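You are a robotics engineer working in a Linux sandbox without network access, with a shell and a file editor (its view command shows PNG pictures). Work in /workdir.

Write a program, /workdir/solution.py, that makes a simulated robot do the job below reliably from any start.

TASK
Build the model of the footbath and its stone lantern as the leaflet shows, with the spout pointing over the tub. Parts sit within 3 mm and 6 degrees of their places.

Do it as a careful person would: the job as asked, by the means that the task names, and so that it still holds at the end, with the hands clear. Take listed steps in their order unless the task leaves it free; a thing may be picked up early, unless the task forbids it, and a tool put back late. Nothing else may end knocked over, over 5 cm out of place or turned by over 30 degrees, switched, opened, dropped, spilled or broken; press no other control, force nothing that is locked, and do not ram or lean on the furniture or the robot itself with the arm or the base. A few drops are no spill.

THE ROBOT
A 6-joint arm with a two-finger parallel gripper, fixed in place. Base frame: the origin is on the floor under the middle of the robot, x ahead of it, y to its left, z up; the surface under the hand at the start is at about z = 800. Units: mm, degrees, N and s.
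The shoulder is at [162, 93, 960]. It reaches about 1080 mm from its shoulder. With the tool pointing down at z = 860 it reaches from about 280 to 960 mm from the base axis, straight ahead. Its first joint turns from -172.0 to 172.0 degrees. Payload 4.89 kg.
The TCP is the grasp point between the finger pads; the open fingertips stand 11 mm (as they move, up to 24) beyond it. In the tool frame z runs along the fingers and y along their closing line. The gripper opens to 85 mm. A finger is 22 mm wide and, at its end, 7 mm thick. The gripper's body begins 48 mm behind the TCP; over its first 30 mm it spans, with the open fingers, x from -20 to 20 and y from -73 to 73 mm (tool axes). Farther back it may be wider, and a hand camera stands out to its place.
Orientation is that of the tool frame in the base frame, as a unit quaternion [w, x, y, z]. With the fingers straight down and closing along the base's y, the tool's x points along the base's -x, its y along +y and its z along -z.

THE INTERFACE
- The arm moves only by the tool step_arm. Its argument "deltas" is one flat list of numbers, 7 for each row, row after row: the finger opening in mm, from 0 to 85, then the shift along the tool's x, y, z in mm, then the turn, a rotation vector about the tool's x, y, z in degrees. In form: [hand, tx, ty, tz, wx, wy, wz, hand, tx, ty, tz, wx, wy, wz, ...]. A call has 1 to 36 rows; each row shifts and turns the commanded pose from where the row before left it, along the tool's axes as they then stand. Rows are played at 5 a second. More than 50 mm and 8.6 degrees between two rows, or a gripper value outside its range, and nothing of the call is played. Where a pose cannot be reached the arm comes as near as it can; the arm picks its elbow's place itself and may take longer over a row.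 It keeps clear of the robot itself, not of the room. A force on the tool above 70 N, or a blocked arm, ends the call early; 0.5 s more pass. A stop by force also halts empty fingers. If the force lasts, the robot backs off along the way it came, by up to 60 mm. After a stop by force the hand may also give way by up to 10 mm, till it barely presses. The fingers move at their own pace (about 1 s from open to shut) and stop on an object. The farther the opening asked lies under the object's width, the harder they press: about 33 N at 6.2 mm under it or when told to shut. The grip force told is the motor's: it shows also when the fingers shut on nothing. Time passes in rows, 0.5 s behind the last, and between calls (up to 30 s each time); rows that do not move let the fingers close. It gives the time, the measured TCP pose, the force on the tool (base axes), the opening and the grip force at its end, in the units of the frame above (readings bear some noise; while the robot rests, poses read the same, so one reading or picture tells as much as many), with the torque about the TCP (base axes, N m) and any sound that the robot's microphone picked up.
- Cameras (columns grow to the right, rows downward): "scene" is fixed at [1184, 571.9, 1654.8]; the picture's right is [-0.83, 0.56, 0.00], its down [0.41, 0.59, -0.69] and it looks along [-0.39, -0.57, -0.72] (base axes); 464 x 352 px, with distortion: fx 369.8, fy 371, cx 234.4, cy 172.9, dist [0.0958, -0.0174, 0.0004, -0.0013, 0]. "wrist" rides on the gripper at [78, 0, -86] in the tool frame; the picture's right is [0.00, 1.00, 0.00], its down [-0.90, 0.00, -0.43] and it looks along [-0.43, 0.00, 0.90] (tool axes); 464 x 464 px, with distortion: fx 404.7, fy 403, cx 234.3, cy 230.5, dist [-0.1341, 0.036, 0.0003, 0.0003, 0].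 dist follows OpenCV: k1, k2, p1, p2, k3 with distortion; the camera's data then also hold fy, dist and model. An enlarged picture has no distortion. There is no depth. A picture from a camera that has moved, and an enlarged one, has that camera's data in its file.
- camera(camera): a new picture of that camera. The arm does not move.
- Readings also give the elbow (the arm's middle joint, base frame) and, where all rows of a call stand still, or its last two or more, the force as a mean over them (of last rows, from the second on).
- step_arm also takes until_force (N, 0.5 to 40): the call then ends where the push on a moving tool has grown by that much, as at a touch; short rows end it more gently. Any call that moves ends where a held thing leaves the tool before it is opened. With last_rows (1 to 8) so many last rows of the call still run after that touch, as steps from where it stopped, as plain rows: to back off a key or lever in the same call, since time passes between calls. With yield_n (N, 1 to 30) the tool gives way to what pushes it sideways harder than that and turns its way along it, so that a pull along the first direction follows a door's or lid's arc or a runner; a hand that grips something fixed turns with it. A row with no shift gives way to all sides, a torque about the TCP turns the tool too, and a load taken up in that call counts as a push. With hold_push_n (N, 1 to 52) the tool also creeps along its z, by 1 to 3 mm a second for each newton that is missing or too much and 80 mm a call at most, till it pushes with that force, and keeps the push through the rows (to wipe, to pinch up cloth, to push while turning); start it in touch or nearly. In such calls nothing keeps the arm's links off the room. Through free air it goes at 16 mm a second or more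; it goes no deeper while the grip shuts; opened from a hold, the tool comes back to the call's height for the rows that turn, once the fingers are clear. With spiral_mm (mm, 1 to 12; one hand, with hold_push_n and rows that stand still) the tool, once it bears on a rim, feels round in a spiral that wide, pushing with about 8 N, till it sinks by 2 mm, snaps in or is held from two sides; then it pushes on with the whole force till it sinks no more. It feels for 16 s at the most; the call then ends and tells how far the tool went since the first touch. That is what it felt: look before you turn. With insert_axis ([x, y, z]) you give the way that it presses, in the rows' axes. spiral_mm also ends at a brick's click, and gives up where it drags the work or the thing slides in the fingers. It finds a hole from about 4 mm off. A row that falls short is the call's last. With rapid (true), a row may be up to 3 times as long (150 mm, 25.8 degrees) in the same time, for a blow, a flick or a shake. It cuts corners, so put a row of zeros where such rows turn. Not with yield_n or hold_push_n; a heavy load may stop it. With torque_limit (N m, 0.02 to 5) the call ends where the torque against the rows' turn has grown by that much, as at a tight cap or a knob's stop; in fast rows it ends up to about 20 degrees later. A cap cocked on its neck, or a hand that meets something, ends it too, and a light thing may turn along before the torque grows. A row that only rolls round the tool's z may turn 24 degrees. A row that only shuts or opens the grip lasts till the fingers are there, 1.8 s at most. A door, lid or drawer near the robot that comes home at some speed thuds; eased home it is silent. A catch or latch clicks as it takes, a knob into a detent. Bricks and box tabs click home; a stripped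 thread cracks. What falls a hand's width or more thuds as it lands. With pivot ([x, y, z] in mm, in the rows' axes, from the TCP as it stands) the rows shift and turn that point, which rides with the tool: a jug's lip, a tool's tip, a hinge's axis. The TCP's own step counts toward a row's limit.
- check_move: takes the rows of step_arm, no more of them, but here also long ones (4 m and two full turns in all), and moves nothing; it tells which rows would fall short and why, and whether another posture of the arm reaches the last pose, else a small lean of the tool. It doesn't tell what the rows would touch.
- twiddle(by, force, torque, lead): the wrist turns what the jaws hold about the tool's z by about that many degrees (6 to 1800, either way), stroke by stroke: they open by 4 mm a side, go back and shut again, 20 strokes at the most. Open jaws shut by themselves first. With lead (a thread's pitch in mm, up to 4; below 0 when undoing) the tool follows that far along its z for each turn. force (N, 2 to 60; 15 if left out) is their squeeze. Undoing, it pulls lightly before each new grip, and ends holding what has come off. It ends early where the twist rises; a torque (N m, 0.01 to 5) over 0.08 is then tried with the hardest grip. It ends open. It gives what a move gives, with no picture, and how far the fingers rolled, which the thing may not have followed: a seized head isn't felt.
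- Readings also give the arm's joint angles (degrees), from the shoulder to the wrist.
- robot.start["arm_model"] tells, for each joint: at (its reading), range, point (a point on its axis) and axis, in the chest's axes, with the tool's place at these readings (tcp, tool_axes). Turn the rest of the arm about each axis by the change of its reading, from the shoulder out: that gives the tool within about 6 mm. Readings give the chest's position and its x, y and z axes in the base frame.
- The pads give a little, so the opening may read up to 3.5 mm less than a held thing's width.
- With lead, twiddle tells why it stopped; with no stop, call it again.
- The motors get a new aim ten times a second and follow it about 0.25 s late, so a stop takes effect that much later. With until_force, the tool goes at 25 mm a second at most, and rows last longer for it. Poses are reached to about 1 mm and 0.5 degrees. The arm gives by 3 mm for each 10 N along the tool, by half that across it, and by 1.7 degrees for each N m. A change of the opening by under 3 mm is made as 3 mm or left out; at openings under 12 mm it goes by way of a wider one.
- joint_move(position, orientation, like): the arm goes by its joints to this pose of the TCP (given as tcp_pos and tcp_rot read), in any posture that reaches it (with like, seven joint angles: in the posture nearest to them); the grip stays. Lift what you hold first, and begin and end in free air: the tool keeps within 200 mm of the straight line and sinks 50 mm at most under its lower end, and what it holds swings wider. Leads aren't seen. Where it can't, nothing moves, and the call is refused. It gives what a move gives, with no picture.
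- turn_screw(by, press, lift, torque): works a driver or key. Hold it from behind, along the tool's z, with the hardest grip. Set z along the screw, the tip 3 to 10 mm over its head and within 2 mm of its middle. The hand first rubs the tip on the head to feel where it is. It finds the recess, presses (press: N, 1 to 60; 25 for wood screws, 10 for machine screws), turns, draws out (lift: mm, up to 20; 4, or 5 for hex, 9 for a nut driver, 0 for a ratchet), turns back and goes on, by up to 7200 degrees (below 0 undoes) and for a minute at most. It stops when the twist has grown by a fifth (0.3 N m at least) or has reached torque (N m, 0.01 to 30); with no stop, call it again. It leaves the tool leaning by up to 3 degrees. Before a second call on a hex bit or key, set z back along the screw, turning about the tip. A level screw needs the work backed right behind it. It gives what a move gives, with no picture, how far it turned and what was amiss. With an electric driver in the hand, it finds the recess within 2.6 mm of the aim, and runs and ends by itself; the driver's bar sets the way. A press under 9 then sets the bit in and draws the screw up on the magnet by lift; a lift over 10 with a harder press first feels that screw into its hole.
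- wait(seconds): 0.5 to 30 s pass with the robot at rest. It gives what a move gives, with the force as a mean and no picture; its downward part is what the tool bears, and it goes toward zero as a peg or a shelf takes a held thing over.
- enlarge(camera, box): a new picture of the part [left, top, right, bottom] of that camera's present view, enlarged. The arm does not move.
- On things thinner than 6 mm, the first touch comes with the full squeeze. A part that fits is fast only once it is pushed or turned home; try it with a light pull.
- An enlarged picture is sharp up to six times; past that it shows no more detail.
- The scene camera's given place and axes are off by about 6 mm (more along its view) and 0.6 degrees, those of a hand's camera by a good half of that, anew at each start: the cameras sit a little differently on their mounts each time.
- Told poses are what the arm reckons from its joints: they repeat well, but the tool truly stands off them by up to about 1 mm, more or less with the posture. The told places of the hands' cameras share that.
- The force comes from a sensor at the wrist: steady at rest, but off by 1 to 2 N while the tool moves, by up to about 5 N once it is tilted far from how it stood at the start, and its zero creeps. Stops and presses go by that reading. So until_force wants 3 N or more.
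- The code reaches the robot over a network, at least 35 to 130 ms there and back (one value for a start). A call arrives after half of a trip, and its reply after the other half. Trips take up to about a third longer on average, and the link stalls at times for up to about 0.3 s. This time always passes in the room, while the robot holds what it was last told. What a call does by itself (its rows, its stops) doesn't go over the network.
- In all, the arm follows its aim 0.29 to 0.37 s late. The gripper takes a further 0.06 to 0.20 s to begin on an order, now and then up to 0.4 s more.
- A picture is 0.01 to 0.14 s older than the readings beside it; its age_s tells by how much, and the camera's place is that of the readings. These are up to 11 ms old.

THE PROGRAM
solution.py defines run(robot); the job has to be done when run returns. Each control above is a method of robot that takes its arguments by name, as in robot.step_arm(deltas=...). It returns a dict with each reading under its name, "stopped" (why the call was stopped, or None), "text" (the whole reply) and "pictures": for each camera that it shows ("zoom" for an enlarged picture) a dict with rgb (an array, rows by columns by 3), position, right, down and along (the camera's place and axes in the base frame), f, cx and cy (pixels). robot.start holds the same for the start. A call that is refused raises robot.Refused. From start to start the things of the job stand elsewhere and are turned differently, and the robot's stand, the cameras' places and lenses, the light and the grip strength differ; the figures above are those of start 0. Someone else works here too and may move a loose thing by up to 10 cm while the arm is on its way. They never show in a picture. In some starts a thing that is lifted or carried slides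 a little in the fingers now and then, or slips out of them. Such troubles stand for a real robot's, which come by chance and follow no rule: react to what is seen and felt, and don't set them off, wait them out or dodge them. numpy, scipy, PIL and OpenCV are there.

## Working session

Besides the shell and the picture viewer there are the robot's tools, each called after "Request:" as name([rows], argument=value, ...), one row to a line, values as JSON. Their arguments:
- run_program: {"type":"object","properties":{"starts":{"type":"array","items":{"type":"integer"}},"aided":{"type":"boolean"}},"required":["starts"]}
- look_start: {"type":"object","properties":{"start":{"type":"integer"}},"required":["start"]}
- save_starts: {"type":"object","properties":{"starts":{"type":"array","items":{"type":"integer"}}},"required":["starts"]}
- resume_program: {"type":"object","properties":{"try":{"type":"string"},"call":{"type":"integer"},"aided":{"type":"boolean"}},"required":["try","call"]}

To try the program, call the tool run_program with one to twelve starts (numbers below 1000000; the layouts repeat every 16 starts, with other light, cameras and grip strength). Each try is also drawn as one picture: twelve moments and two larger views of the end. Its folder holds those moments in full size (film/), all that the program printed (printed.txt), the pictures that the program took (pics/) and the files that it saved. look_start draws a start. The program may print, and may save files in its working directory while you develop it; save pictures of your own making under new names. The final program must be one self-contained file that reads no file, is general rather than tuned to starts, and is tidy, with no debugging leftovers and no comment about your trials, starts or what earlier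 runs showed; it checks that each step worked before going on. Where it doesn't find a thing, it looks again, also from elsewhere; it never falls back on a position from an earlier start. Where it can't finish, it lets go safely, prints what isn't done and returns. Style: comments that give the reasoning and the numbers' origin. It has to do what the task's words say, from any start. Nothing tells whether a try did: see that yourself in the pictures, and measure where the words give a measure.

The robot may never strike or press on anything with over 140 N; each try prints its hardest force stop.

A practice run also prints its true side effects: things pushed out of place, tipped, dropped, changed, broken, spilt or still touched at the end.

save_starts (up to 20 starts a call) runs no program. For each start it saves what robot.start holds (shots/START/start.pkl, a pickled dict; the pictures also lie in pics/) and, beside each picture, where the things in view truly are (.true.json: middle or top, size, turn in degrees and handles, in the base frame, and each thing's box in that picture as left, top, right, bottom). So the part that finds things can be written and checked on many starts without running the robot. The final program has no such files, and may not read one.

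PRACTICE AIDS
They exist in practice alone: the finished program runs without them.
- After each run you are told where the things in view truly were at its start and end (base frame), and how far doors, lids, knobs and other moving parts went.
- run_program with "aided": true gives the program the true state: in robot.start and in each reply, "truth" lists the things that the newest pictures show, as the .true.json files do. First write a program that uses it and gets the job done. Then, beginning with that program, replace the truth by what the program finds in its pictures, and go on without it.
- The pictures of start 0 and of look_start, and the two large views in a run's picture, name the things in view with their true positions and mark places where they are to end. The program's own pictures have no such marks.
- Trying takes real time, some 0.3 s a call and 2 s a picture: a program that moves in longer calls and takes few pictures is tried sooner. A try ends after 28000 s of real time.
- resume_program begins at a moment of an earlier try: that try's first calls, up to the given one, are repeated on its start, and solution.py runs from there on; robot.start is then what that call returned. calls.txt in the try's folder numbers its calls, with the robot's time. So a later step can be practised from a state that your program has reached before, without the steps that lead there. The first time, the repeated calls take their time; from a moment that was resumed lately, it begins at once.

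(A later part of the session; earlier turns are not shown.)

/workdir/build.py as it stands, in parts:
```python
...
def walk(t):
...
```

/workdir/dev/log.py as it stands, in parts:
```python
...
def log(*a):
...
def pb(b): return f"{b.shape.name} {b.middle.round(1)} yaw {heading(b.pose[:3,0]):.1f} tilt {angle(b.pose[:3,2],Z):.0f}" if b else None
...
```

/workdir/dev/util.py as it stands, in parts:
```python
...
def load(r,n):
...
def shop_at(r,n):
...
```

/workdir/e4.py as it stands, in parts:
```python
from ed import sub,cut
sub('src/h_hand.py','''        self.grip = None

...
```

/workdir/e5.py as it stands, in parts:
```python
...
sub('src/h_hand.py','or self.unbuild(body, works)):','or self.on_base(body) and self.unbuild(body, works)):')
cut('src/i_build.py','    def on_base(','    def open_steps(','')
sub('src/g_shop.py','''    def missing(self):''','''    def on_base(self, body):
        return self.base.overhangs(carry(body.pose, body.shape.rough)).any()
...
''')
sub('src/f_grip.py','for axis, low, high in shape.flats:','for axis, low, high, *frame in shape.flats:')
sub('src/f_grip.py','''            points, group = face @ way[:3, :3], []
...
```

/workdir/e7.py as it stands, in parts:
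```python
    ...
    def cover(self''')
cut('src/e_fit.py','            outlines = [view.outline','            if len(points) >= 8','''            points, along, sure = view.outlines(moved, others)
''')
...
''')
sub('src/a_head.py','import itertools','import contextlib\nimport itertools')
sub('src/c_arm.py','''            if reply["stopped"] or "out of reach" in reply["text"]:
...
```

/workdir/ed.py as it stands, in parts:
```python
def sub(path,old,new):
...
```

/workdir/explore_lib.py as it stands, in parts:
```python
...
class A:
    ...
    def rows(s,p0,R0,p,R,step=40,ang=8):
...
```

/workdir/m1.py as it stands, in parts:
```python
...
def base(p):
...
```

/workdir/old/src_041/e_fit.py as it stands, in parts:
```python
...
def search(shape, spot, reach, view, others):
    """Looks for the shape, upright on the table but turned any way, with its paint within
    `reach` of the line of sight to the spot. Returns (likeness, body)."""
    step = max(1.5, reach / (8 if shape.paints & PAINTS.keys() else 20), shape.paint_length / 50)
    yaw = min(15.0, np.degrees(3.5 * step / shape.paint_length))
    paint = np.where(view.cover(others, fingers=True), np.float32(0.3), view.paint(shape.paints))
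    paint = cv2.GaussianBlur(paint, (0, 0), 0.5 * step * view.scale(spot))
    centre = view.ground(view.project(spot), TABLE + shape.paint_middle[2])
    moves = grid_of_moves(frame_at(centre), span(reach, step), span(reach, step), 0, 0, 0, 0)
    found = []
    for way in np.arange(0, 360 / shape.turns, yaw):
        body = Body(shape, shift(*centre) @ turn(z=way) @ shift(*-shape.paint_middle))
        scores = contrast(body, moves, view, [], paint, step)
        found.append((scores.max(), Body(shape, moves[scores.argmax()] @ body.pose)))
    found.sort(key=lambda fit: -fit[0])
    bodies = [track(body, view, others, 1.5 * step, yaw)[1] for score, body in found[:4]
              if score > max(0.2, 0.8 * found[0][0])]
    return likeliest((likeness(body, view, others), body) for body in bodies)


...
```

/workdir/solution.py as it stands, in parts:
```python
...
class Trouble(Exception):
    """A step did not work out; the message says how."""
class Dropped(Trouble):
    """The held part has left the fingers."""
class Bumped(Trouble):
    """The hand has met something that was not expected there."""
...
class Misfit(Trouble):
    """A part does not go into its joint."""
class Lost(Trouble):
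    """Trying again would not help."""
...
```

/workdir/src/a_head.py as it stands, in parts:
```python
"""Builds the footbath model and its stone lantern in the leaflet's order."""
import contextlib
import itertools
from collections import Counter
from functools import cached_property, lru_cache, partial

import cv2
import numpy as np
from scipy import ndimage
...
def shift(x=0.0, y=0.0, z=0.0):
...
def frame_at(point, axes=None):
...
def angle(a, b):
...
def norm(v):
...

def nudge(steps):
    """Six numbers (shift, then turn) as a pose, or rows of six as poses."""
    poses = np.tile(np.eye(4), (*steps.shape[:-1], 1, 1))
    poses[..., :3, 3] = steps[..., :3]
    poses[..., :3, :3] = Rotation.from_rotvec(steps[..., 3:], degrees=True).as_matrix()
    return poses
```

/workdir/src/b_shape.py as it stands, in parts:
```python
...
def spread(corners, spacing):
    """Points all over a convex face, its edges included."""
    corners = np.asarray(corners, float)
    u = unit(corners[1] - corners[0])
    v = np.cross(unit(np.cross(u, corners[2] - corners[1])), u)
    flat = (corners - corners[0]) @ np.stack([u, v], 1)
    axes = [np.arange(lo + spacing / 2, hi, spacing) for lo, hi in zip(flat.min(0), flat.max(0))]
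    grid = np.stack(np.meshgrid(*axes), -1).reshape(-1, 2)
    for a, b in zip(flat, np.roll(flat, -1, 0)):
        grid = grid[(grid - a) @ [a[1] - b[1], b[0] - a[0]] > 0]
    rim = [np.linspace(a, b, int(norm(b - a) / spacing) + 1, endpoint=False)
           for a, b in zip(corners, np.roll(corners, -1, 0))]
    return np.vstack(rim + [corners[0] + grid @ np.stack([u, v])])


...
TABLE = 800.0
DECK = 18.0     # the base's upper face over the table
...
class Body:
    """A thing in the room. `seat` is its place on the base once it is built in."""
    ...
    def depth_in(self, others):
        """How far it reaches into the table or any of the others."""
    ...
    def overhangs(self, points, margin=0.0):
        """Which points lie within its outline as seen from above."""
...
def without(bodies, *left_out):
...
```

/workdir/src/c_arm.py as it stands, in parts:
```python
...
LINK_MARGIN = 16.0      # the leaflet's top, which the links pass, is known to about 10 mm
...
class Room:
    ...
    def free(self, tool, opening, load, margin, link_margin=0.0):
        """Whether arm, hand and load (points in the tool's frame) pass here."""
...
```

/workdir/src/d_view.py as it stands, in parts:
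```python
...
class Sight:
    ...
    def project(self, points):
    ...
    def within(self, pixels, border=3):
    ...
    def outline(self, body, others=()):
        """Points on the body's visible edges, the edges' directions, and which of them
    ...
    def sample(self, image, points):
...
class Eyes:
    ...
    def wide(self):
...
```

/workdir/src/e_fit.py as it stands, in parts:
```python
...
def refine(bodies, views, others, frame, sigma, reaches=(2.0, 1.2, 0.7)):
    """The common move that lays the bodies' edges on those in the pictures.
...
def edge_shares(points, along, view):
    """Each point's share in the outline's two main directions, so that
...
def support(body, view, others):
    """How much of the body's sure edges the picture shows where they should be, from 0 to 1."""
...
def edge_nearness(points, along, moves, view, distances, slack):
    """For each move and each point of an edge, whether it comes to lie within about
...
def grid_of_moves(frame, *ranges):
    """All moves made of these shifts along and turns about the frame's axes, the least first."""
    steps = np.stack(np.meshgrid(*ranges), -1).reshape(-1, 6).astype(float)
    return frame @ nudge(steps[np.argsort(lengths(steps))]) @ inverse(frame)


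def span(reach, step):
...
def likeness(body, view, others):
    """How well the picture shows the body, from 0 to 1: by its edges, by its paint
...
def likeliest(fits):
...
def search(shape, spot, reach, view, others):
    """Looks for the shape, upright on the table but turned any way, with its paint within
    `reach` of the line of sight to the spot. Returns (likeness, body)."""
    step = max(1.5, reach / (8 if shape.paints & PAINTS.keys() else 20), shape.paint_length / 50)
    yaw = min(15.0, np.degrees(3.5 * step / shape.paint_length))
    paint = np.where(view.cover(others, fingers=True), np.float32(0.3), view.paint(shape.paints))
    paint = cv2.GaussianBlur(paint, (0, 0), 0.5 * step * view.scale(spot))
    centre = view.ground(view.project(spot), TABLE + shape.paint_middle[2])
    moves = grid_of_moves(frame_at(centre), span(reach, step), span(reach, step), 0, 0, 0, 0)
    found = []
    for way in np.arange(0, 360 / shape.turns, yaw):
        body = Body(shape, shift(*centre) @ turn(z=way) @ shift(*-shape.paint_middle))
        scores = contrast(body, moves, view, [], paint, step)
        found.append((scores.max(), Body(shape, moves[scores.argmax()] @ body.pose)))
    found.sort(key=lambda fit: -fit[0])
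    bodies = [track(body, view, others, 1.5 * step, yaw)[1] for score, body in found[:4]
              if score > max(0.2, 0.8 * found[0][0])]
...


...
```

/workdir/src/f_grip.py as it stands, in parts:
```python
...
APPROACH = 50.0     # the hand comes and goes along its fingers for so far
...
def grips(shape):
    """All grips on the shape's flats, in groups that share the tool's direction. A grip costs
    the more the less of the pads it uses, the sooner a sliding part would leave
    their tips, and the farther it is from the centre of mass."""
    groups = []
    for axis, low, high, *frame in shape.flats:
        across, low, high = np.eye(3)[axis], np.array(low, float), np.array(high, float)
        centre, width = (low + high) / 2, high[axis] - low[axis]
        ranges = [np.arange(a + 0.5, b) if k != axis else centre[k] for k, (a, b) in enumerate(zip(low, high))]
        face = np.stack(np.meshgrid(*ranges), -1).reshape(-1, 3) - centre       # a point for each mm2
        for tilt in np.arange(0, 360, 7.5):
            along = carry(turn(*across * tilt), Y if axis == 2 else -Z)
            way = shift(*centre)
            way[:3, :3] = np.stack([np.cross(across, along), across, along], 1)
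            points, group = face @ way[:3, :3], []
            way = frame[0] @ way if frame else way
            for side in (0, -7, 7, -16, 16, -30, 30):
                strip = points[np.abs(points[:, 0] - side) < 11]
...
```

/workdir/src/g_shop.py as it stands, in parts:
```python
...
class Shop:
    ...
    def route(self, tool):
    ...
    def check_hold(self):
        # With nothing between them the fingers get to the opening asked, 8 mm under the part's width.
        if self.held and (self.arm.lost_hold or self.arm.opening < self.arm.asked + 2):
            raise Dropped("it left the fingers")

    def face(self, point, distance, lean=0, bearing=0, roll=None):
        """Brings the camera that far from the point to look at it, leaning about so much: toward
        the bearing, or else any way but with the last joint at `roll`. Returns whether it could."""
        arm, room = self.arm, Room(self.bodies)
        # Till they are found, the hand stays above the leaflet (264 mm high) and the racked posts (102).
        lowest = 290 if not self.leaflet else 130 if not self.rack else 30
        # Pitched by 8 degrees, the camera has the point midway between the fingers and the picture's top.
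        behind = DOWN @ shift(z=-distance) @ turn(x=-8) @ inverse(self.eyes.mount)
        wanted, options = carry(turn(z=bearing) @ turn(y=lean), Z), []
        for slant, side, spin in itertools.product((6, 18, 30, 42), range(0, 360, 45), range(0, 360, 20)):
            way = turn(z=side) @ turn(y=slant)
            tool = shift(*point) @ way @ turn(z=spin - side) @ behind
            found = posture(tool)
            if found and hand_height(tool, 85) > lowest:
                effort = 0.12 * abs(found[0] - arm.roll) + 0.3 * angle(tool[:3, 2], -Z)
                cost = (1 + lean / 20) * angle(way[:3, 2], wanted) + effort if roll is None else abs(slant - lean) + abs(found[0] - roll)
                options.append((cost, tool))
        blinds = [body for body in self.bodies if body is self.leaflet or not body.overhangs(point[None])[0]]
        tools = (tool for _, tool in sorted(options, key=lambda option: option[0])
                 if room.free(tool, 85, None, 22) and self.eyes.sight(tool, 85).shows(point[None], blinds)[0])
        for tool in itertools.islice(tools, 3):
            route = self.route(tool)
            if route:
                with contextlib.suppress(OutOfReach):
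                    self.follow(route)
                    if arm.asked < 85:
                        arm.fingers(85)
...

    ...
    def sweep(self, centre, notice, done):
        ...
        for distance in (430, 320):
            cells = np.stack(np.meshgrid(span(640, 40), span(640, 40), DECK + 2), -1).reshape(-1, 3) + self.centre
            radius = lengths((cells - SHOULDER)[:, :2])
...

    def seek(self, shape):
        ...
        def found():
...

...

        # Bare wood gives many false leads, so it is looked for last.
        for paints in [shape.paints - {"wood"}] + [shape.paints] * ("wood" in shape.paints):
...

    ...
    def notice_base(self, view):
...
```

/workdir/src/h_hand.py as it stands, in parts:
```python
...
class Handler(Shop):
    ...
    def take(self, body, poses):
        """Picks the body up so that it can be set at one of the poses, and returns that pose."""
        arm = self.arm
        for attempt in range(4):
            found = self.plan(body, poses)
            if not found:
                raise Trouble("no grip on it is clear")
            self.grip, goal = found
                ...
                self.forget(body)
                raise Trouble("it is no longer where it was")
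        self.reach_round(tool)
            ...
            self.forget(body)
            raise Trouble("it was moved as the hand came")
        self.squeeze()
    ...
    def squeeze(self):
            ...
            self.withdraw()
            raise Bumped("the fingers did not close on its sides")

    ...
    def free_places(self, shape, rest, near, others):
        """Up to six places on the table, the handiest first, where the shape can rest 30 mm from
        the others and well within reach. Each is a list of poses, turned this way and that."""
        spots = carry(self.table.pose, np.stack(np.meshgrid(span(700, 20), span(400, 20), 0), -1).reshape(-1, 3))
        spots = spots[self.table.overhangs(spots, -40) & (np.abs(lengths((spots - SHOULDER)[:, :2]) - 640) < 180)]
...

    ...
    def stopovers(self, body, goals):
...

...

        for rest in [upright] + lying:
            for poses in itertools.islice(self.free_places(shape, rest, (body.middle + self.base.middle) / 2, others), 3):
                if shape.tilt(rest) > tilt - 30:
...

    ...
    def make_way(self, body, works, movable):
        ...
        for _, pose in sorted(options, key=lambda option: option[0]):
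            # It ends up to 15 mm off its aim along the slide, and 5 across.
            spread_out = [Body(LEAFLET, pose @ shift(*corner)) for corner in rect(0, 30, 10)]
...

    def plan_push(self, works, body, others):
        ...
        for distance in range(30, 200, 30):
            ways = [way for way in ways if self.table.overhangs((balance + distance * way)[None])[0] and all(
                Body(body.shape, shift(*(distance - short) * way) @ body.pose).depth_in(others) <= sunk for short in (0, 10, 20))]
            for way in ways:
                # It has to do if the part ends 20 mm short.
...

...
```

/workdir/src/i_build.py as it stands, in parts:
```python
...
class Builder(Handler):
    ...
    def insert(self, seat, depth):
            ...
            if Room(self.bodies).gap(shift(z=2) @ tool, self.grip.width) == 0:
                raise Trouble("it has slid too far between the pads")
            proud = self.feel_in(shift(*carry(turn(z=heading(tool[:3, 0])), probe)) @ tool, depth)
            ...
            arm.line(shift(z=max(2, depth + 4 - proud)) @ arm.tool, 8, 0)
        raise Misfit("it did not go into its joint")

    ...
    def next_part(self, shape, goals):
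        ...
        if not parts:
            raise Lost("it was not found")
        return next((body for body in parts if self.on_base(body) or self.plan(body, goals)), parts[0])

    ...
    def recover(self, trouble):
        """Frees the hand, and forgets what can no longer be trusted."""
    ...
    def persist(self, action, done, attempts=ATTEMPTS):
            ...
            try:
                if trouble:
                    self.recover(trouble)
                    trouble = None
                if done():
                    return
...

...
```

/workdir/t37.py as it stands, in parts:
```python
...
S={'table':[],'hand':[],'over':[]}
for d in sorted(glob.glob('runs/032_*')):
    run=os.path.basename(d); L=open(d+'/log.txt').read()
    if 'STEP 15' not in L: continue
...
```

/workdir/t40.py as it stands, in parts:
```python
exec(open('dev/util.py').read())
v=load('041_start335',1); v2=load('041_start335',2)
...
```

```bash
cd /workdir && export OMP_NUM_THREADS=1 OPENBLAS_NUM_THREADS=1 && cat ed.py && python3 - <<'EOF'
from ed import *
sub('src/e_fit.py',"""    return likeliest((likeness(body, view, others), body) for body in bodies)
""","""    # Of a body that lies mostly outside the picture, too little shows to tell.
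    return likeliest((likeness(body, view, others), body) for body in bodies if view.within(view.project(body.middle)))
""")
EOF
cat > t41.py <<'EOF'
exec(open('dev/util.py').read())
import re
for r in sorted(glob.glob('runs/041_*')+glob.glob('runs/032_*')+glob.glob('runs/037_*')+glob.glob('runs/030_*')):
    L=open(r+'/log.txt').read(); r=r[5:]
    for m in re.finditer(r'search v(\d+) base .*?-> (.*)',L):
        try: v=load(r,int(m[1])); shop=shop_at(r,int(m[1]))
        except Exception as e: print(r,repr(e)[:50]); continue
        shop.base=None; shop.bodies=[]
        shop.notice_base(v); print(r,m[1],m[2][:48],'|',pb(shop.base))
    # other finds whose middle was out of view
    for m in re.finditer(r'search v(\d+) (?!base)(.*?) \[.*?-> ([\d.]+) .*?\[(.*?)\]',L):
        if float(m[3])>(.34 if m[2]=='rack' else .62):
            try: v=load(r,int(m[1]))
            except Exception: continue
            if not v.within(v.project(np.array(m[4].split(),float))): print('   OUT',r,m[0])
EOF
python3 t41.py
```

```text
def sub(path,old,new):
    s=open('/workdir/'+path).read(); assert s.count(old)==1,(path,s.count(old),old[:80]); open('/workdir/'+path,'w').write(s.replace(old,new))
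def cut(path,a,b,new):
    s=open('/workdir/'+path).read(); assert s.count(a)==1,(path,s.count(a),a); i=s.index(a); j=s.index(b,i+1) if b else len(s); open('/workdir/'+path,'w').write(s[:i]+new+s[j:])
030_start100 1 0.85 base [722.6 -39.5 810. ] yaw 89.8 tilt 0 0. | base [722.6 -39.5 810. ] yaw 89.8 tilt 0
030_start102 1 0.53 base [729.7 -92.3 810. ] yaw 90.6 tilt 0 0. | base [729.7 -92.3 810. ] yaw 90.6 tilt 0
030_start105 1 0.97 base [ 682.3 -141.8  810. ] yaw 90.2 tilt 0 | base [ 682.3 -141.8  810. ] yaw 90.2 tilt 0
030_start111 1 0.96 base [ 500.  -663.5  810. ] yaw -134.7 tilt | base [ 500.  -663.5  810. ] yaw -134.7 tilt 0
030_start96 1 0.95 base [720.5 -91.1 810. ] yaw 90.4 tilt 0 0. | base [720.5 -91.1 810. ] yaw 90.4 tilt 0
030_start99 1 0.99 base [ 627.5 -195.   810. ] yaw 89.8 tilt 0 | base [ 627.5 -195.   810. ] yaw 89.8 tilt 0
032_start101 1 0.62 base [ 501.6 -517.6  810. ] yaw -135.1 tilt | base [ 501.6 -517.6  810. ] yaw -135.1 tilt 0
032_start103 1 0.88 base [675.4 -86.2 810. ] yaw 89.9 tilt 0 0. | base [675.4 -86.2 810. ] yaw 89.9 tilt 0
032_start104 1 0.92 base [625.8 -87.6 810. ] yaw 90.5 tilt 0 0. | base [625.8 -87.6 810. ] yaw 90.5 tilt 0
032_start106 1 0.68 base [ 676.7 -139.8  810. ] yaw 90.3 tilt 0 | base [ 676.7 -139.8  810. ] yaw 90.3 tilt 0
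032_start107 1 0.99 base [728.3 -35.3 810. ] yaw 89.9 tilt 0 0. | base [728.3 -35.3 810. ] yaw 89.9 tilt 0
032_start108 1 1.00 base [668.4 -41.5 810. ] yaw 90.0 tilt 0 0. | base [668.4 -41.5 810. ] yaw 90.0 tilt 0
032_start109 1 0.68 base [724.1 -39.  810. ] yaw 89.8 tilt 0 0. | base [724.1 -39.  810. ] yaw 89.8 tilt 0
032_start110 1 0.72 base [617.4 -39.1 810. ] yaw 90.2 tilt 0 0. | base [617.4 -39.1 810. ] yaw 90.2 tilt 0
032_start97 1 0.97 base [670.7   6.9 810. ] yaw 89.8 tilt 0 0. | base [670.7   6.9 810. ] yaw 89.8 tilt 0
032_start98 1 0.98 base [627.9 -43.8 810. ] yaw 90.0 tilt 0 0. | base [627.9 -43.8 810. ] yaw 90.0 tilt 0
037_start160 1 0.89 base [729.  -91.5 810. ] yaw 89.9 tilt 0 0. | base [729.  -91.5 810. ] yaw 89.9 tilt 0
037_start161 1 0.63 base [675.4  11.8 810. ] yaw 90.8 tilt 0 0. | base [675.4  11.8 810. ] yaw 90.8 tilt 0
037_start162 1 1.00 base [624.9 -46.4 810. ] yaw 90.1 tilt 0 0. | base [624.9 -46.4 810. ] yaw 90.1 tilt 0
037_start165 2 0.70 base [ 500.  -518.9  810. ] yaw -135.2 tilt | base [ 500.  -518.9  810. ] yaw -135.2 tilt 0
037_start167 1 0.77 base [674.  -94.6 810. ] yaw 89.9 tilt 0 0. | base [674.  -94.6 810. ] yaw 89.9 tilt 0
037_start172 1 1.00 base [673.8 -38.5 810. ] yaw 89.8 tilt 0 0. | base [673.8 -38.5 810. ] yaw 89.8 tilt 0
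037_start173 1 0.56 base [727.4 -44.7 810. ] yaw 90.1 tilt 0 0. | base [727.4 -44.7 810. ] yaw 90.1 tilt 0
037_start174 1 0.98 base [624.4 -39.2 810. ] yaw 89.9 tilt 0 0. | base [624.4 -39.2 810. ] yaw 89.9 tilt 0
041_start320 1 0.99 base [724.2 -92.9 810. ] yaw 90.1 tilt 0 0. | base [724.2 -92.9 810. ] yaw 90.1 tilt 0
041_start321 1 0.98 base [676.4   6.9 810. ] yaw 89.9 tilt 0 0. | base [676.4   6.9 810. ] yaw 89.9 tilt 0
041_start322 1 1.00 base [628.1 -37.6 810. ] yaw 90.0 tilt 0 0. | base [628.1 -37.6 810. ] yaw 90.0 tilt 0
041_start323 1 0.97 base [ 628.9 -191.2  810. ] yaw 89.6 tilt 0 | base [ 628.9 -191.2  810. ] yaw 89.6 tilt 0
041_start324 1 0.93 base [720.8 -42.4 810. ] yaw 90.0 tilt 0 1. | base [720.8 -42.4 810. ] yaw 90.0 tilt 0
041_start326 1 0.88 base [727.5 -91.1 810. ] yaw 90.0 tilt 0 0. | base [727.5 -91.1 810. ] yaw 90.0 tilt 0
041_start327 1 0.99 base [670.  -89.3 810. ] yaw 90.0 tilt 0 1. | base [670.  -89.3 810. ] yaw 90.0 tilt 0
041_start328 1 0.98 base [623.  -92.3 810. ] yaw 89.8 tilt 0 0. | base [623.  -92.3 810. ] yaw 89.8 tilt 0
041_start329 1 1.00 base [ 682.7 -140.   810. ] yaw 89.9 tilt 0 | base [ 682.7 -140.   810. ] yaw 89.9 tilt 0
041_start330 1 0.55 base [ 671.6 -138.3  810. ] yaw 90.1 tilt 0 | base [ 671.6 -138.3  810. ] yaw 90.1 tilt 0
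041_start331 1 0.92 base [723.2 -35.6 810. ] yaw 89.8 tilt 0 0. | base [723.2 -35.6 810. ] yaw 89.8 tilt 0
041_start335 1 0.68 base [ 417.1 -819.2  810. ] yaw 45.6 tilt 0 | base [ 503.5 -657.4  810. ] yaw -134.4 tilt 0
041_start335 4 0.76 base [ 502.3 -660.3  810. ] yaw -134.6 tilt | base [ 502.3 -660.3  810. ] yaw -134.6 tilt 0
```

```bash
cd /workdir && python3 - <<'EOF'
from ed import *
sub('src/a_head.py','"""Builds the footbath model and its stone lantern in the leaflet\'s order."""','''"""Builds the footbath model and its stone lantern in the leaflet's order.

Everything is found with the wrist camera, by fitting the kit's shapes to the colours and edges in its
pictures. Each part is taken with a grip that is clear both where it lies and where it belongs, measured
in the hand together with its joint, felt in by force, and looked at afterwards. A part that has been
moved or has fallen is looked for again and, if need be, stood up. Where the leaflet's stand keeps the
arm from a part, it is slid aside, and back at the end.
"""''')
sub('src/g_shop.py',"# Bare wood gives many false leads, so it is looked for last.","# Bare wood looks like the table, so it is looked for last.")
sub('src/h_hand.py',"# It ends up to 15 mm off its aim along the slide, and 5 across.","# The board can creep between the pads, so it has to do 15 mm off along the slide and 5 across.")
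sub('src/i_build.py',"""                if trouble:
                    self.recover(trouble)
""","""                if trouble:
                    print(f"Trying again, as {trouble}.")
                    self.recover(trouble)
""")
sub('src/g_shop.py','raise Dropped("it left the fingers")','raise Dropped(f"the {self.held.shape.name} left the fingers")')
sub('src/h_hand.py','''        arm = self.arm
        for attempt in range(4):''','''        arm, name = self.arm, body.shape.name
        for attempt in range(4):''')
sub('src/h_hand.py','Trouble("no grip on it is clear")','Trouble(f"no grip on the {name} is clear")')
sub('src/h_hand.py','Trouble("it is no longer where it was")','Trouble(f"the {name} is no longer where it was")')
sub('src/h_hand.py','Trouble("it was moved as the hand came")','Trouble(f"the {name} is not seen between the fingers")')
sub('src/h_hand.py','Bumped("the fingers did not close on its sides")','Bumped("the fingers did not close to the expected width")')
sub('src/i_build.py','Trouble("it has slid too far between the pads")','Trouble(f"the {part.shape.name} has slid too far between the pads")')
sub('src/i_build.py','Misfit("it did not go into its joint")','Misfit(f"the {part.shape.name} did not go into its joint")')
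sub('src/i_build.py','Lost("it was not found")','Lost(f"the {shape.name} was not found")')
EOF
python3 build.py && python3 -m pyflakes solution.py 2>&1 | head; awk 'length>120{print FILENAME":"FNR": "length}' src/*.py | wc -l; grep -nE '^.{121,}$' src/*.py
python3 - <<'EOF'
import ast,re,collections
s=open('/workdir/solution.py').read(); t=ast.parse(s)
loads=collections.Counter(); stores=set()
for n in ast.walk(t):
    if isinstance(n,ast.Name): (loads.update([n.id]) if isinstance(n.ctx,ast.Load) else stores.add(n.id))
    if isinstance(n,ast.Attribute): (loads.update([n.attr]) if isinstance(n.ctx,ast.Load) else stores.add(n.attr))
    if isinstance(n,(ast.FunctionDef,ast.ClassDef)): stores.add(n.name)
    if isinstance(n,ast.alias): stores.add(n.asname or n.name)
print('unused:',[x for x in stores if not loads[x]])
for f in ast.walk(t):
    if isinstance(f,ast.FunctionDef):
        l={n.id for n in ast.walk(f) if isinstance(n,ast.Name) and isinstance(n.ctx,ast.Load)}
        st={n.id for n in ast.walk(f) if isinstance(n,ast.Name) and isinstance(n.ctx,ast.Store)}|{a.arg for a in f.args.args}
        u=st-l-{'_','self'}
        if u: print(f.name,u)
EOF
```

```text
built 2240 lines
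python3.13: No module named pyflakes
19
src/b_shape.py:151:        points = [spread(0.85 * corners + 0.15 * corners.mean(0), 3) for paint, corners, _ in self.marks if paint in paints]
src/c_arm.py:174:            return travelled < 1 or self.free(pose, opening, load, min(20.0, 1 + travelled / 4) / (1 + tight), link_margin)
src/d_view.py:90:        return [np.concatenate(column) for column in zip(*(self.outline(body, without(bodies, body) + others) for body in bodies))]
src/e_fit.py:82:    return edge_nearness(points, along, moves, view, view.edge_distances, slack) @ edge_shares(points, along, view).mean(1)
src/e_fit.py:140:        moved.pose = refine([moved], [view], others, frame, (0.2 + play, 0.15, play, 0.1, play, 0.3), (1.0, 0.6)) @ moved.pose
src/e_fit.py:147:            moves = grid_of_moves(frame, span(reach, reach / 10), 0, span(reach, reach / 10), 0, span(swing, swing ** 0.25), 0)
src/ea_locate.py:46:    cells = np.stack(np.meshgrid(span(100, 4), span(100, 4), np.arange(3, 170, 4)), -1).reshape(-1, 3) + (*spot[:2], TABLE)
src/ea_locate.py:88:    return float(np.dot(weights, [support(body, view, others) for view in views]) / max(sum(weights), 20 * len(views), 1))
src/ea_locate.py:95:    novelty = np.concatenate([[0]] + [clue.view.sample(clue.strange, clue.view.outline(body, others)[0]) for clue in clues]).mean()
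src/ea_locate.py:111:        body.pose = refine([body], views, others, frame_at(body.middle), (3, 3, 3, 8, 8, 8), (3.0, 2.0, 1.2, 0.8)) @ pose
src/g_shop.py:79:                cost = (1 + lean / 20) * angle(way[:3, 2], wanted) + effort if roll is None else abs(slant - lean) + abs(found[0] - roll)
src/g_shop.py:209:            gables = [patch for patch, _ in stray_paint(view, {"white"}, self.bodies) if norm(patch.mean(0) - spot) < 90]
src/g_shop.py:220:                 if any(self.face(carry(guess, (side * x, -100, 0)), distance) for x in (170, 50) for distance in (470, 380))]
src/g_shop.py:238:        views = [self.eyes.wide() for roll, distance in ((-135, 400), (-135, 250), (-45, 250), (45, 400), (45, 250), (135, 250))
src/h_hand.py:149:        return taken.query(points[:, :2])[0].min() > gap and self.table.overhangs(points, 0.6 * (TABLE - points[:, 2])).all()
src/h_hand.py:175:                if room.free(shift(z=12) @ tool, self.grip.opening, None, 4, LINK_MARGIN) and self.route(shift(z=APPROACH) @ tool):
src/h_hand.py:194:            for poses in itertools.islice(self.free_places(shape, rest, (body.middle + self.base.middle) / 2, others), 3):
src/h_hand.py:297:                Body(body.shape, shift(*(distance - short) * way) @ body.pose).depth_in(others) <= sunk for short in (0, 10, 20))]
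src/h_hand.py:303:                for lean, z, side, spin in itertools.product((0, 20, 35, 50), (max(lane[:, 2].max() - 12, TABLE + 3), TABLE + 3),
unused: ['run', '_']
```

```bash
cd /workdir && export OMP_NUM_THREADS=1 OPENBLAS_NUM_THREADS=1 && python3 - <<'EOF'
from ed import *
sub('src/h_hand.py',"# The board can creep between the pads, so it has to do 15 mm off along the slide and 5 across.","# The place has to do even if the slide ends 15 mm off along its way and 5 across.")
sub('src/b_shape.py',"corners.mean(0), 3) for paint, corners, _ in self.marks if paint in paints]","corners.mean(0), 3)\n                  for paint, corners, _ in self.marks if paint in paints]")
sub('src/c_arm.py',"            return travelled < 1 or self.free(pose, opening, load, min(20.0, 1 + travelled / 4) / (1 + tight), link_margin)",
"            margin = min(20.0, 1 + travelled / 4) / (1 + tight)\n            return travelled < 1 or self.free(pose, opening, load, margin, link_margin)")
sub('src/d_view.py',"        return [np.concatenate(column) for column in zip(*(self.outline(body, without(bodies, body) + others) for body in bodies))]",
"        each = [self.outline(body, without(bodies, body) + others) for body in bodies]\n        return [np.concatenate(column) for column in zip(*each)]")
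sub('src/e_fit.py',"    return edge_nearness(points, along, moves, view, view.edge_distances, slack) @ edge_shares(points, along, view).mean(1)",
"    nearness = edge_nearness(points, along, moves, view, view.edge_distances, slack)\n    return nearness @ edge_shares(points, along, view).mean(1)")
sub('src/e_fit.py',"        moved.pose = refine([moved], [view], others, frame, (0.2 + play, 0.15, play, 0.1, play, 0.3), (1.0, 0.6)) @ moved.pose",
"        sigma = 0.2 + play, 0.15, play, 0.1, play, 0.3\n        moved.pose = refine([moved], [view], others, frame, sigma, (1.0, 0.6)) @ moved.pose")
sub('src/e_fit.py',"            moves = grid_of_moves(frame, span(reach, reach / 10), 0, span(reach, reach / 10), 0, span(swing, swing ** 0.25), 0)",
"            slides = span(reach, reach / 10)\n            moves = grid_of_moves(frame, slides, 0, slides, 0, span(swing, swing ** 0.25), 0)")
sub('src/ea_locate.py',"    cells = np.stack(np.meshgrid(span(100, 4), span(100, 4), np.arange(3, 170, 4)), -1).reshape(-1, 3) + (*spot[:2], TABLE)",
"    cells = lattice(span(100, 4), span(100, 4), np.arange(3, 170, 4)) + (*spot[:2], TABLE)")
sub('src/a_head.py','''def nudge(steps):''','''def lattice(*ranges):
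    """All combinations of one value from each range, as rows."""
    return np.stack(np.meshgrid(*ranges), -1).reshape(-1, len(ranges)).astype(float)


def nudge(steps):''')
sub('src/b_shape.py',"np.stack(np.meshgrid(*axes), -1).reshape(-1, 2)","lattice(*axes)")
sub('src/e_fit.py',"np.stack(np.meshgrid(*ranges), -1).reshape(-1, 6).astype(float)","lattice(*ranges)")
sub('src/f_grip.py',"np.stack(np.meshgrid(*ranges), -1).reshape(-1, 3)","lattice(*ranges)")
sub('src/g_shop.py',"np.stack(np.meshgrid(span(640, 40), span(640, 40), DECK + 2), -1).reshape(-1, 3)","lattice(span(640, 40), span(640, 40), DECK + 2)")
sub('src/h_hand.py',"np.stack(np.meshgrid(span(700, 20), span(400, 20), 0), -1).reshape(-1, 3)","lattice(span(700, 20), span(400, 20), 0)")
sub('src/ea_locate.py',"    return float(np.dot(weights, [support(body, view, others) for view in views]) / max(sum(weights), 20 * len(views), 1))",
"    supports = [support(body, view, others) for view in views]\n    return float(np.dot(weights, supports) / max(sum(weights), 20 * len(views), 1))")
sub('src/ea_locate.py',"    novelty = np.concatenate([[0]] + [clue.view.sample(clue.strange, clue.view.outline(body, others)[0]) for clue in clues]).mean()",
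"    novelty = np.concatenate([[0]] + [clue.view.sample(clue.strange, clue.view.outline(body, others)[0])\n                                      for clue in clues]).mean()")
sub('src/ea_locate.py',"        body.pose = refine([body], views, others, frame_at(body.middle), (3, 3, 3, 8, 8, 8), (3.0, 2.0, 1.2, 0.8)) @ pose",
"        move = refine([body], views, others, frame_at(body.middle), (3, 3, 3, 8, 8, 8), (3.0, 2.0, 1.2, 0.8))\n        body.pose = move @ pose")
sub('src/g_shop.py',"""                effort = 0.12 * abs(found[0] - arm.roll) + 0.3 * angle(tool[:3, 2], -Z)
                cost = (1 + lean / 20) * angle(way[:3, 2], wanted) + effort if roll is None else abs(slant - lean) + abs(found[0] - roll)
""","""                if roll is None:
                    effort = 0.12 * abs(found[0] - arm.roll) + 0.3 * angle(tool[:3, 2], -Z)
                    cost = (1 + lean / 20) * angle(way[:3, 2], wanted) + effort
                else:
                    cost = abs(slant - lean) + abs(found[0] - roll)
""")
sub('src/g_shop.py','self.bodies) if norm(patch.mean(0) - spot) < 90]','self.bodies)\n                      if norm(patch.mean(0) - spot) < 90]')
sub('src/g_shop.py','distance) for x in (170, 50) for distance in (470, 380))]','distance)\n                        for x in (170, 50) for distance in (470, 380))]')
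sub('src/g_shop.py',"        views = [self.eyes.wide() for roll, distance in ((-135, 400), (-135, 250), (-45, 250), (45, 400), (45, 250), (135, 250))\n",
"        stations = (-135, 400), (-135, 250), (-45, 250), (45, 400), (45, 250), (135, 250)\n        views = [self.eyes.wide() for roll, distance in stations\n")
sub('src/h_hand.py',"        return taken.query(points[:, :2])[0].min() > gap and self.table.overhangs(points, 0.6 * (TABLE - points[:, 2])).all()",
"        return (taken.query(points[:, :2])[0].min() > gap\n                and self.table.overhangs(points, 0.6 * (TABLE - points[:, 2])).all())")
sub('src/h_hand.py',"                if room.free(shift(z=12) @ tool, self.grip.opening, None, 4, LINK_MARGIN) and self.route(shift(z=APPROACH) @ tool):",
"                if (room.free(shift(z=12) @ tool, self.grip.opening, None, 4, LINK_MARGIN)\n                        and self.route(shift(z=APPROACH) @ tool)):")
sub('src/h_hand.py',"""        for rest in [upright] + lying:
            for poses in itertools.islice(self.free_places(shape, rest, (body.middle + self.base.middle) / 2, others), 3):""",
"""        halfway = (body.middle + self.base.middle) / 2
        for rest in [upright] + lying:
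            for poses in itertools.islice(self.free_places(shape, rest, halfway, others), 3):""")
sub('src/h_hand.py',"""            ways = [way for way in ways if self.table.overhangs((balance + distance * way)[None])[0] and all(
                Body(body.shape, shift(*(distance - short) * way) @ body.pose).depth_in(others) <= sunk for short in (0, 10, 20))]""",
"""            ways = [way for way in ways if self.table.overhangs((balance + distance * way)[None])[0]
                    and all(Body(body.shape, shift(*(distance - short) * way) @ body.pose).depth_in(others) <= sunk
                            for short in (0, 10, 20))]""")
sub('src/h_hand.py',"""                for lean, z, side, spin in itertools.product((0, 20, 35, 50), (max(lane[:, 2].max() - 12, TABLE + 3), TABLE + 3),
""","""                levels = max(lane[:, 2].max() - 12, TABLE + 3), TABLE + 3
                for lean, z, side, spin in itertools.product((0, 20, 35, 50), levels,
""")
EOF
python3 build.py; grep -cE '^.{121,}$' solution.py; cat t19.py | head -40; (timeout 500 python3 t19.py 0 7 > o1.txt 2>&1 &  timeout 500 python3 t19.py 15 9 > o2.txt 2>&1; wait); tail -n 8 o1.txt o2.txt | cut -c1-220
```

```text
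built 2265 lines
0
# kinematic dry run of the whole job: no pictures, perfect arm
import sys; ARG=sys.argv[1:]; sys.argv=sys.argv[:1]
exec(open('t7.py').read())
def dry(shop,out):
    arm=shop.arm
    def play(poses,still=2,**k):
        if poses: arm.tool=list(poses)[-1]; arm.roll=(posture(arm.tool) or [0])[0]
        arm.opening=arm.asked if not(shop.grip and arm.asked<shop.grip.width and arm.asked==max(0,shop.grip.width-SQUEEZE)) else shop.grip.width
    arm.play=play; shop.look_again=lambda *a:True; shop.seating=lambda *a:1; shop.track_model=lambda *a:0; shop.eyes.wide=shop.eyes.close=lambda *a:0; shop.look_in_hand=lambda *a:None
    def lower(tool,f): arm.tool=shift(z=5)@tool
    shop.lower=lower
    def insert(seat,depth):
        t=shop.base.pose@seat@inverse(shop.held.pose); shop.go(shift(z=50)@t); arm.tool=t; lean=angle(t[:3,2],-Z)
        if lean>25: out.append(f'{shop.held.shape.name} lean {lean:.0f}')
    shop.insert=insert
    def fl(g): n=sum(shop.face(carry(g,(x,-100,0)),470) for x in(-170,170)); n<2 and out.append(f'views{n}')
    shop.find_leaflet=fl
    def shove(b,g):
        f=shop.plan_push(g,b,shop.bodies)
        if not f: return False
        shop.go(shift(z=50)@f[0]); d=(f[1]-f[0])[:3,3]; out.append(f'shove {pb(b)} {d.round()} lean {angle(f[0][:3,2],-Z):.0f}'); b.pose=shift(*d-15*unit(d))@b.pose; arm.tool=shift(z=50)@f[1]; return True
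    shop.shove=shove
    for name,f in dict(slide_leaflet=lambda p:f'{shop.done}:slide {(inverse(shop.leaflet_home)@p)[0,3]:.0f}',set_down=lambda p:f'{shop.done}:park {pb(Body(shop.held.shape,p))}',recover=lambda t:f'{shop.done}:{t!r}').items():
        def g(a,name=name,f=f): out.append(f(a)); return getattr(Builder,name)(shop,a)
        setattr(shop,name,g)
def full(s):
    shop=offline(s); shop.leaflet_home=shop.leaflet.pose
    corners = carry(inverse(shop.base.pose), np.vstack([body.corners for body in shop.bodies]))
    shop.table = Body(Shape("table", [block("wood", *((z, *np.ptp(corners, axis=0)[:2]) for z in (-1, 0)))]), shop.base.pose @ shift(*middle_of(corners)[:2]))
    return shop
for s in ARG:
    shop=full(int(s)); out=[]; dry(shop,out); shop.survey=lambda:None; T=time.time()
    try: shop.build(); shop.tidy_up()
    except Trouble as e: out.append(f'FAIL {shop.done} {e!r}')
    print(s,'%.0fs'%(time.time()-T),' | '.join(out)[:600],flush=True)
==> o1.txt <==
0 99s 1:slide 333 | 1:park roof [ 590.8 -481.7  826.2] yaw 180.0 tilt 0 | shove long beam [923.  218.  805.5] yaw 99.0 tilt 0 [-73. -18.   0.] lean 20 | 20:slide 0
7 111s 3:slide 279 | 3:park roof [ 463.  -451.1  826.2] yaw 0.0 tilt 0 | 20:slide 0

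==> o2.txt <==
15 67s shove roof [ 291.  -998.   826.2] yaw -2.0 tilt 0 [-30. 132.   0.] lean 50
9 192s 3:slide -350 | 3:park stone hat [ 625.1 -471.   813.5] yaw 30.0 tilt 0 | 16:park steam vent [ 665.8 -311.2  819. ] yaw 30.0 tilt 0 | 17:slide 68 | 20:slide 0
```

```bash
cd /workdir && python3 build.py && cp -r src old/src_042 && cp solution.py old/solution_042.py && grep -nE "open\(|pickle|truth|log\(\'" solution.py; md5sum solution.py; tail -14 solution.py
```

```text
built 2265 lines
58d0c33c51b5706f442f01c96abf3e4d  solution.py
            self.face(self.base.middle + 60 * Z, 380)


def run(robot):
    builder = Builder(robot)
    try:
        builder.build()
        print("The footbath and its lantern are built.")
    except (Trouble, robot.Refused) as trouble:
        print(f"Stopped, as {trouble}. Not set:", ", ".join(shape.name for shape, _, _ in builder.open_steps()))
    try:
        builder.tidy_up()
    except (Trouble, robot.Refused) as trouble:
        print(f"Not tidied up, as {trouble}.")
```

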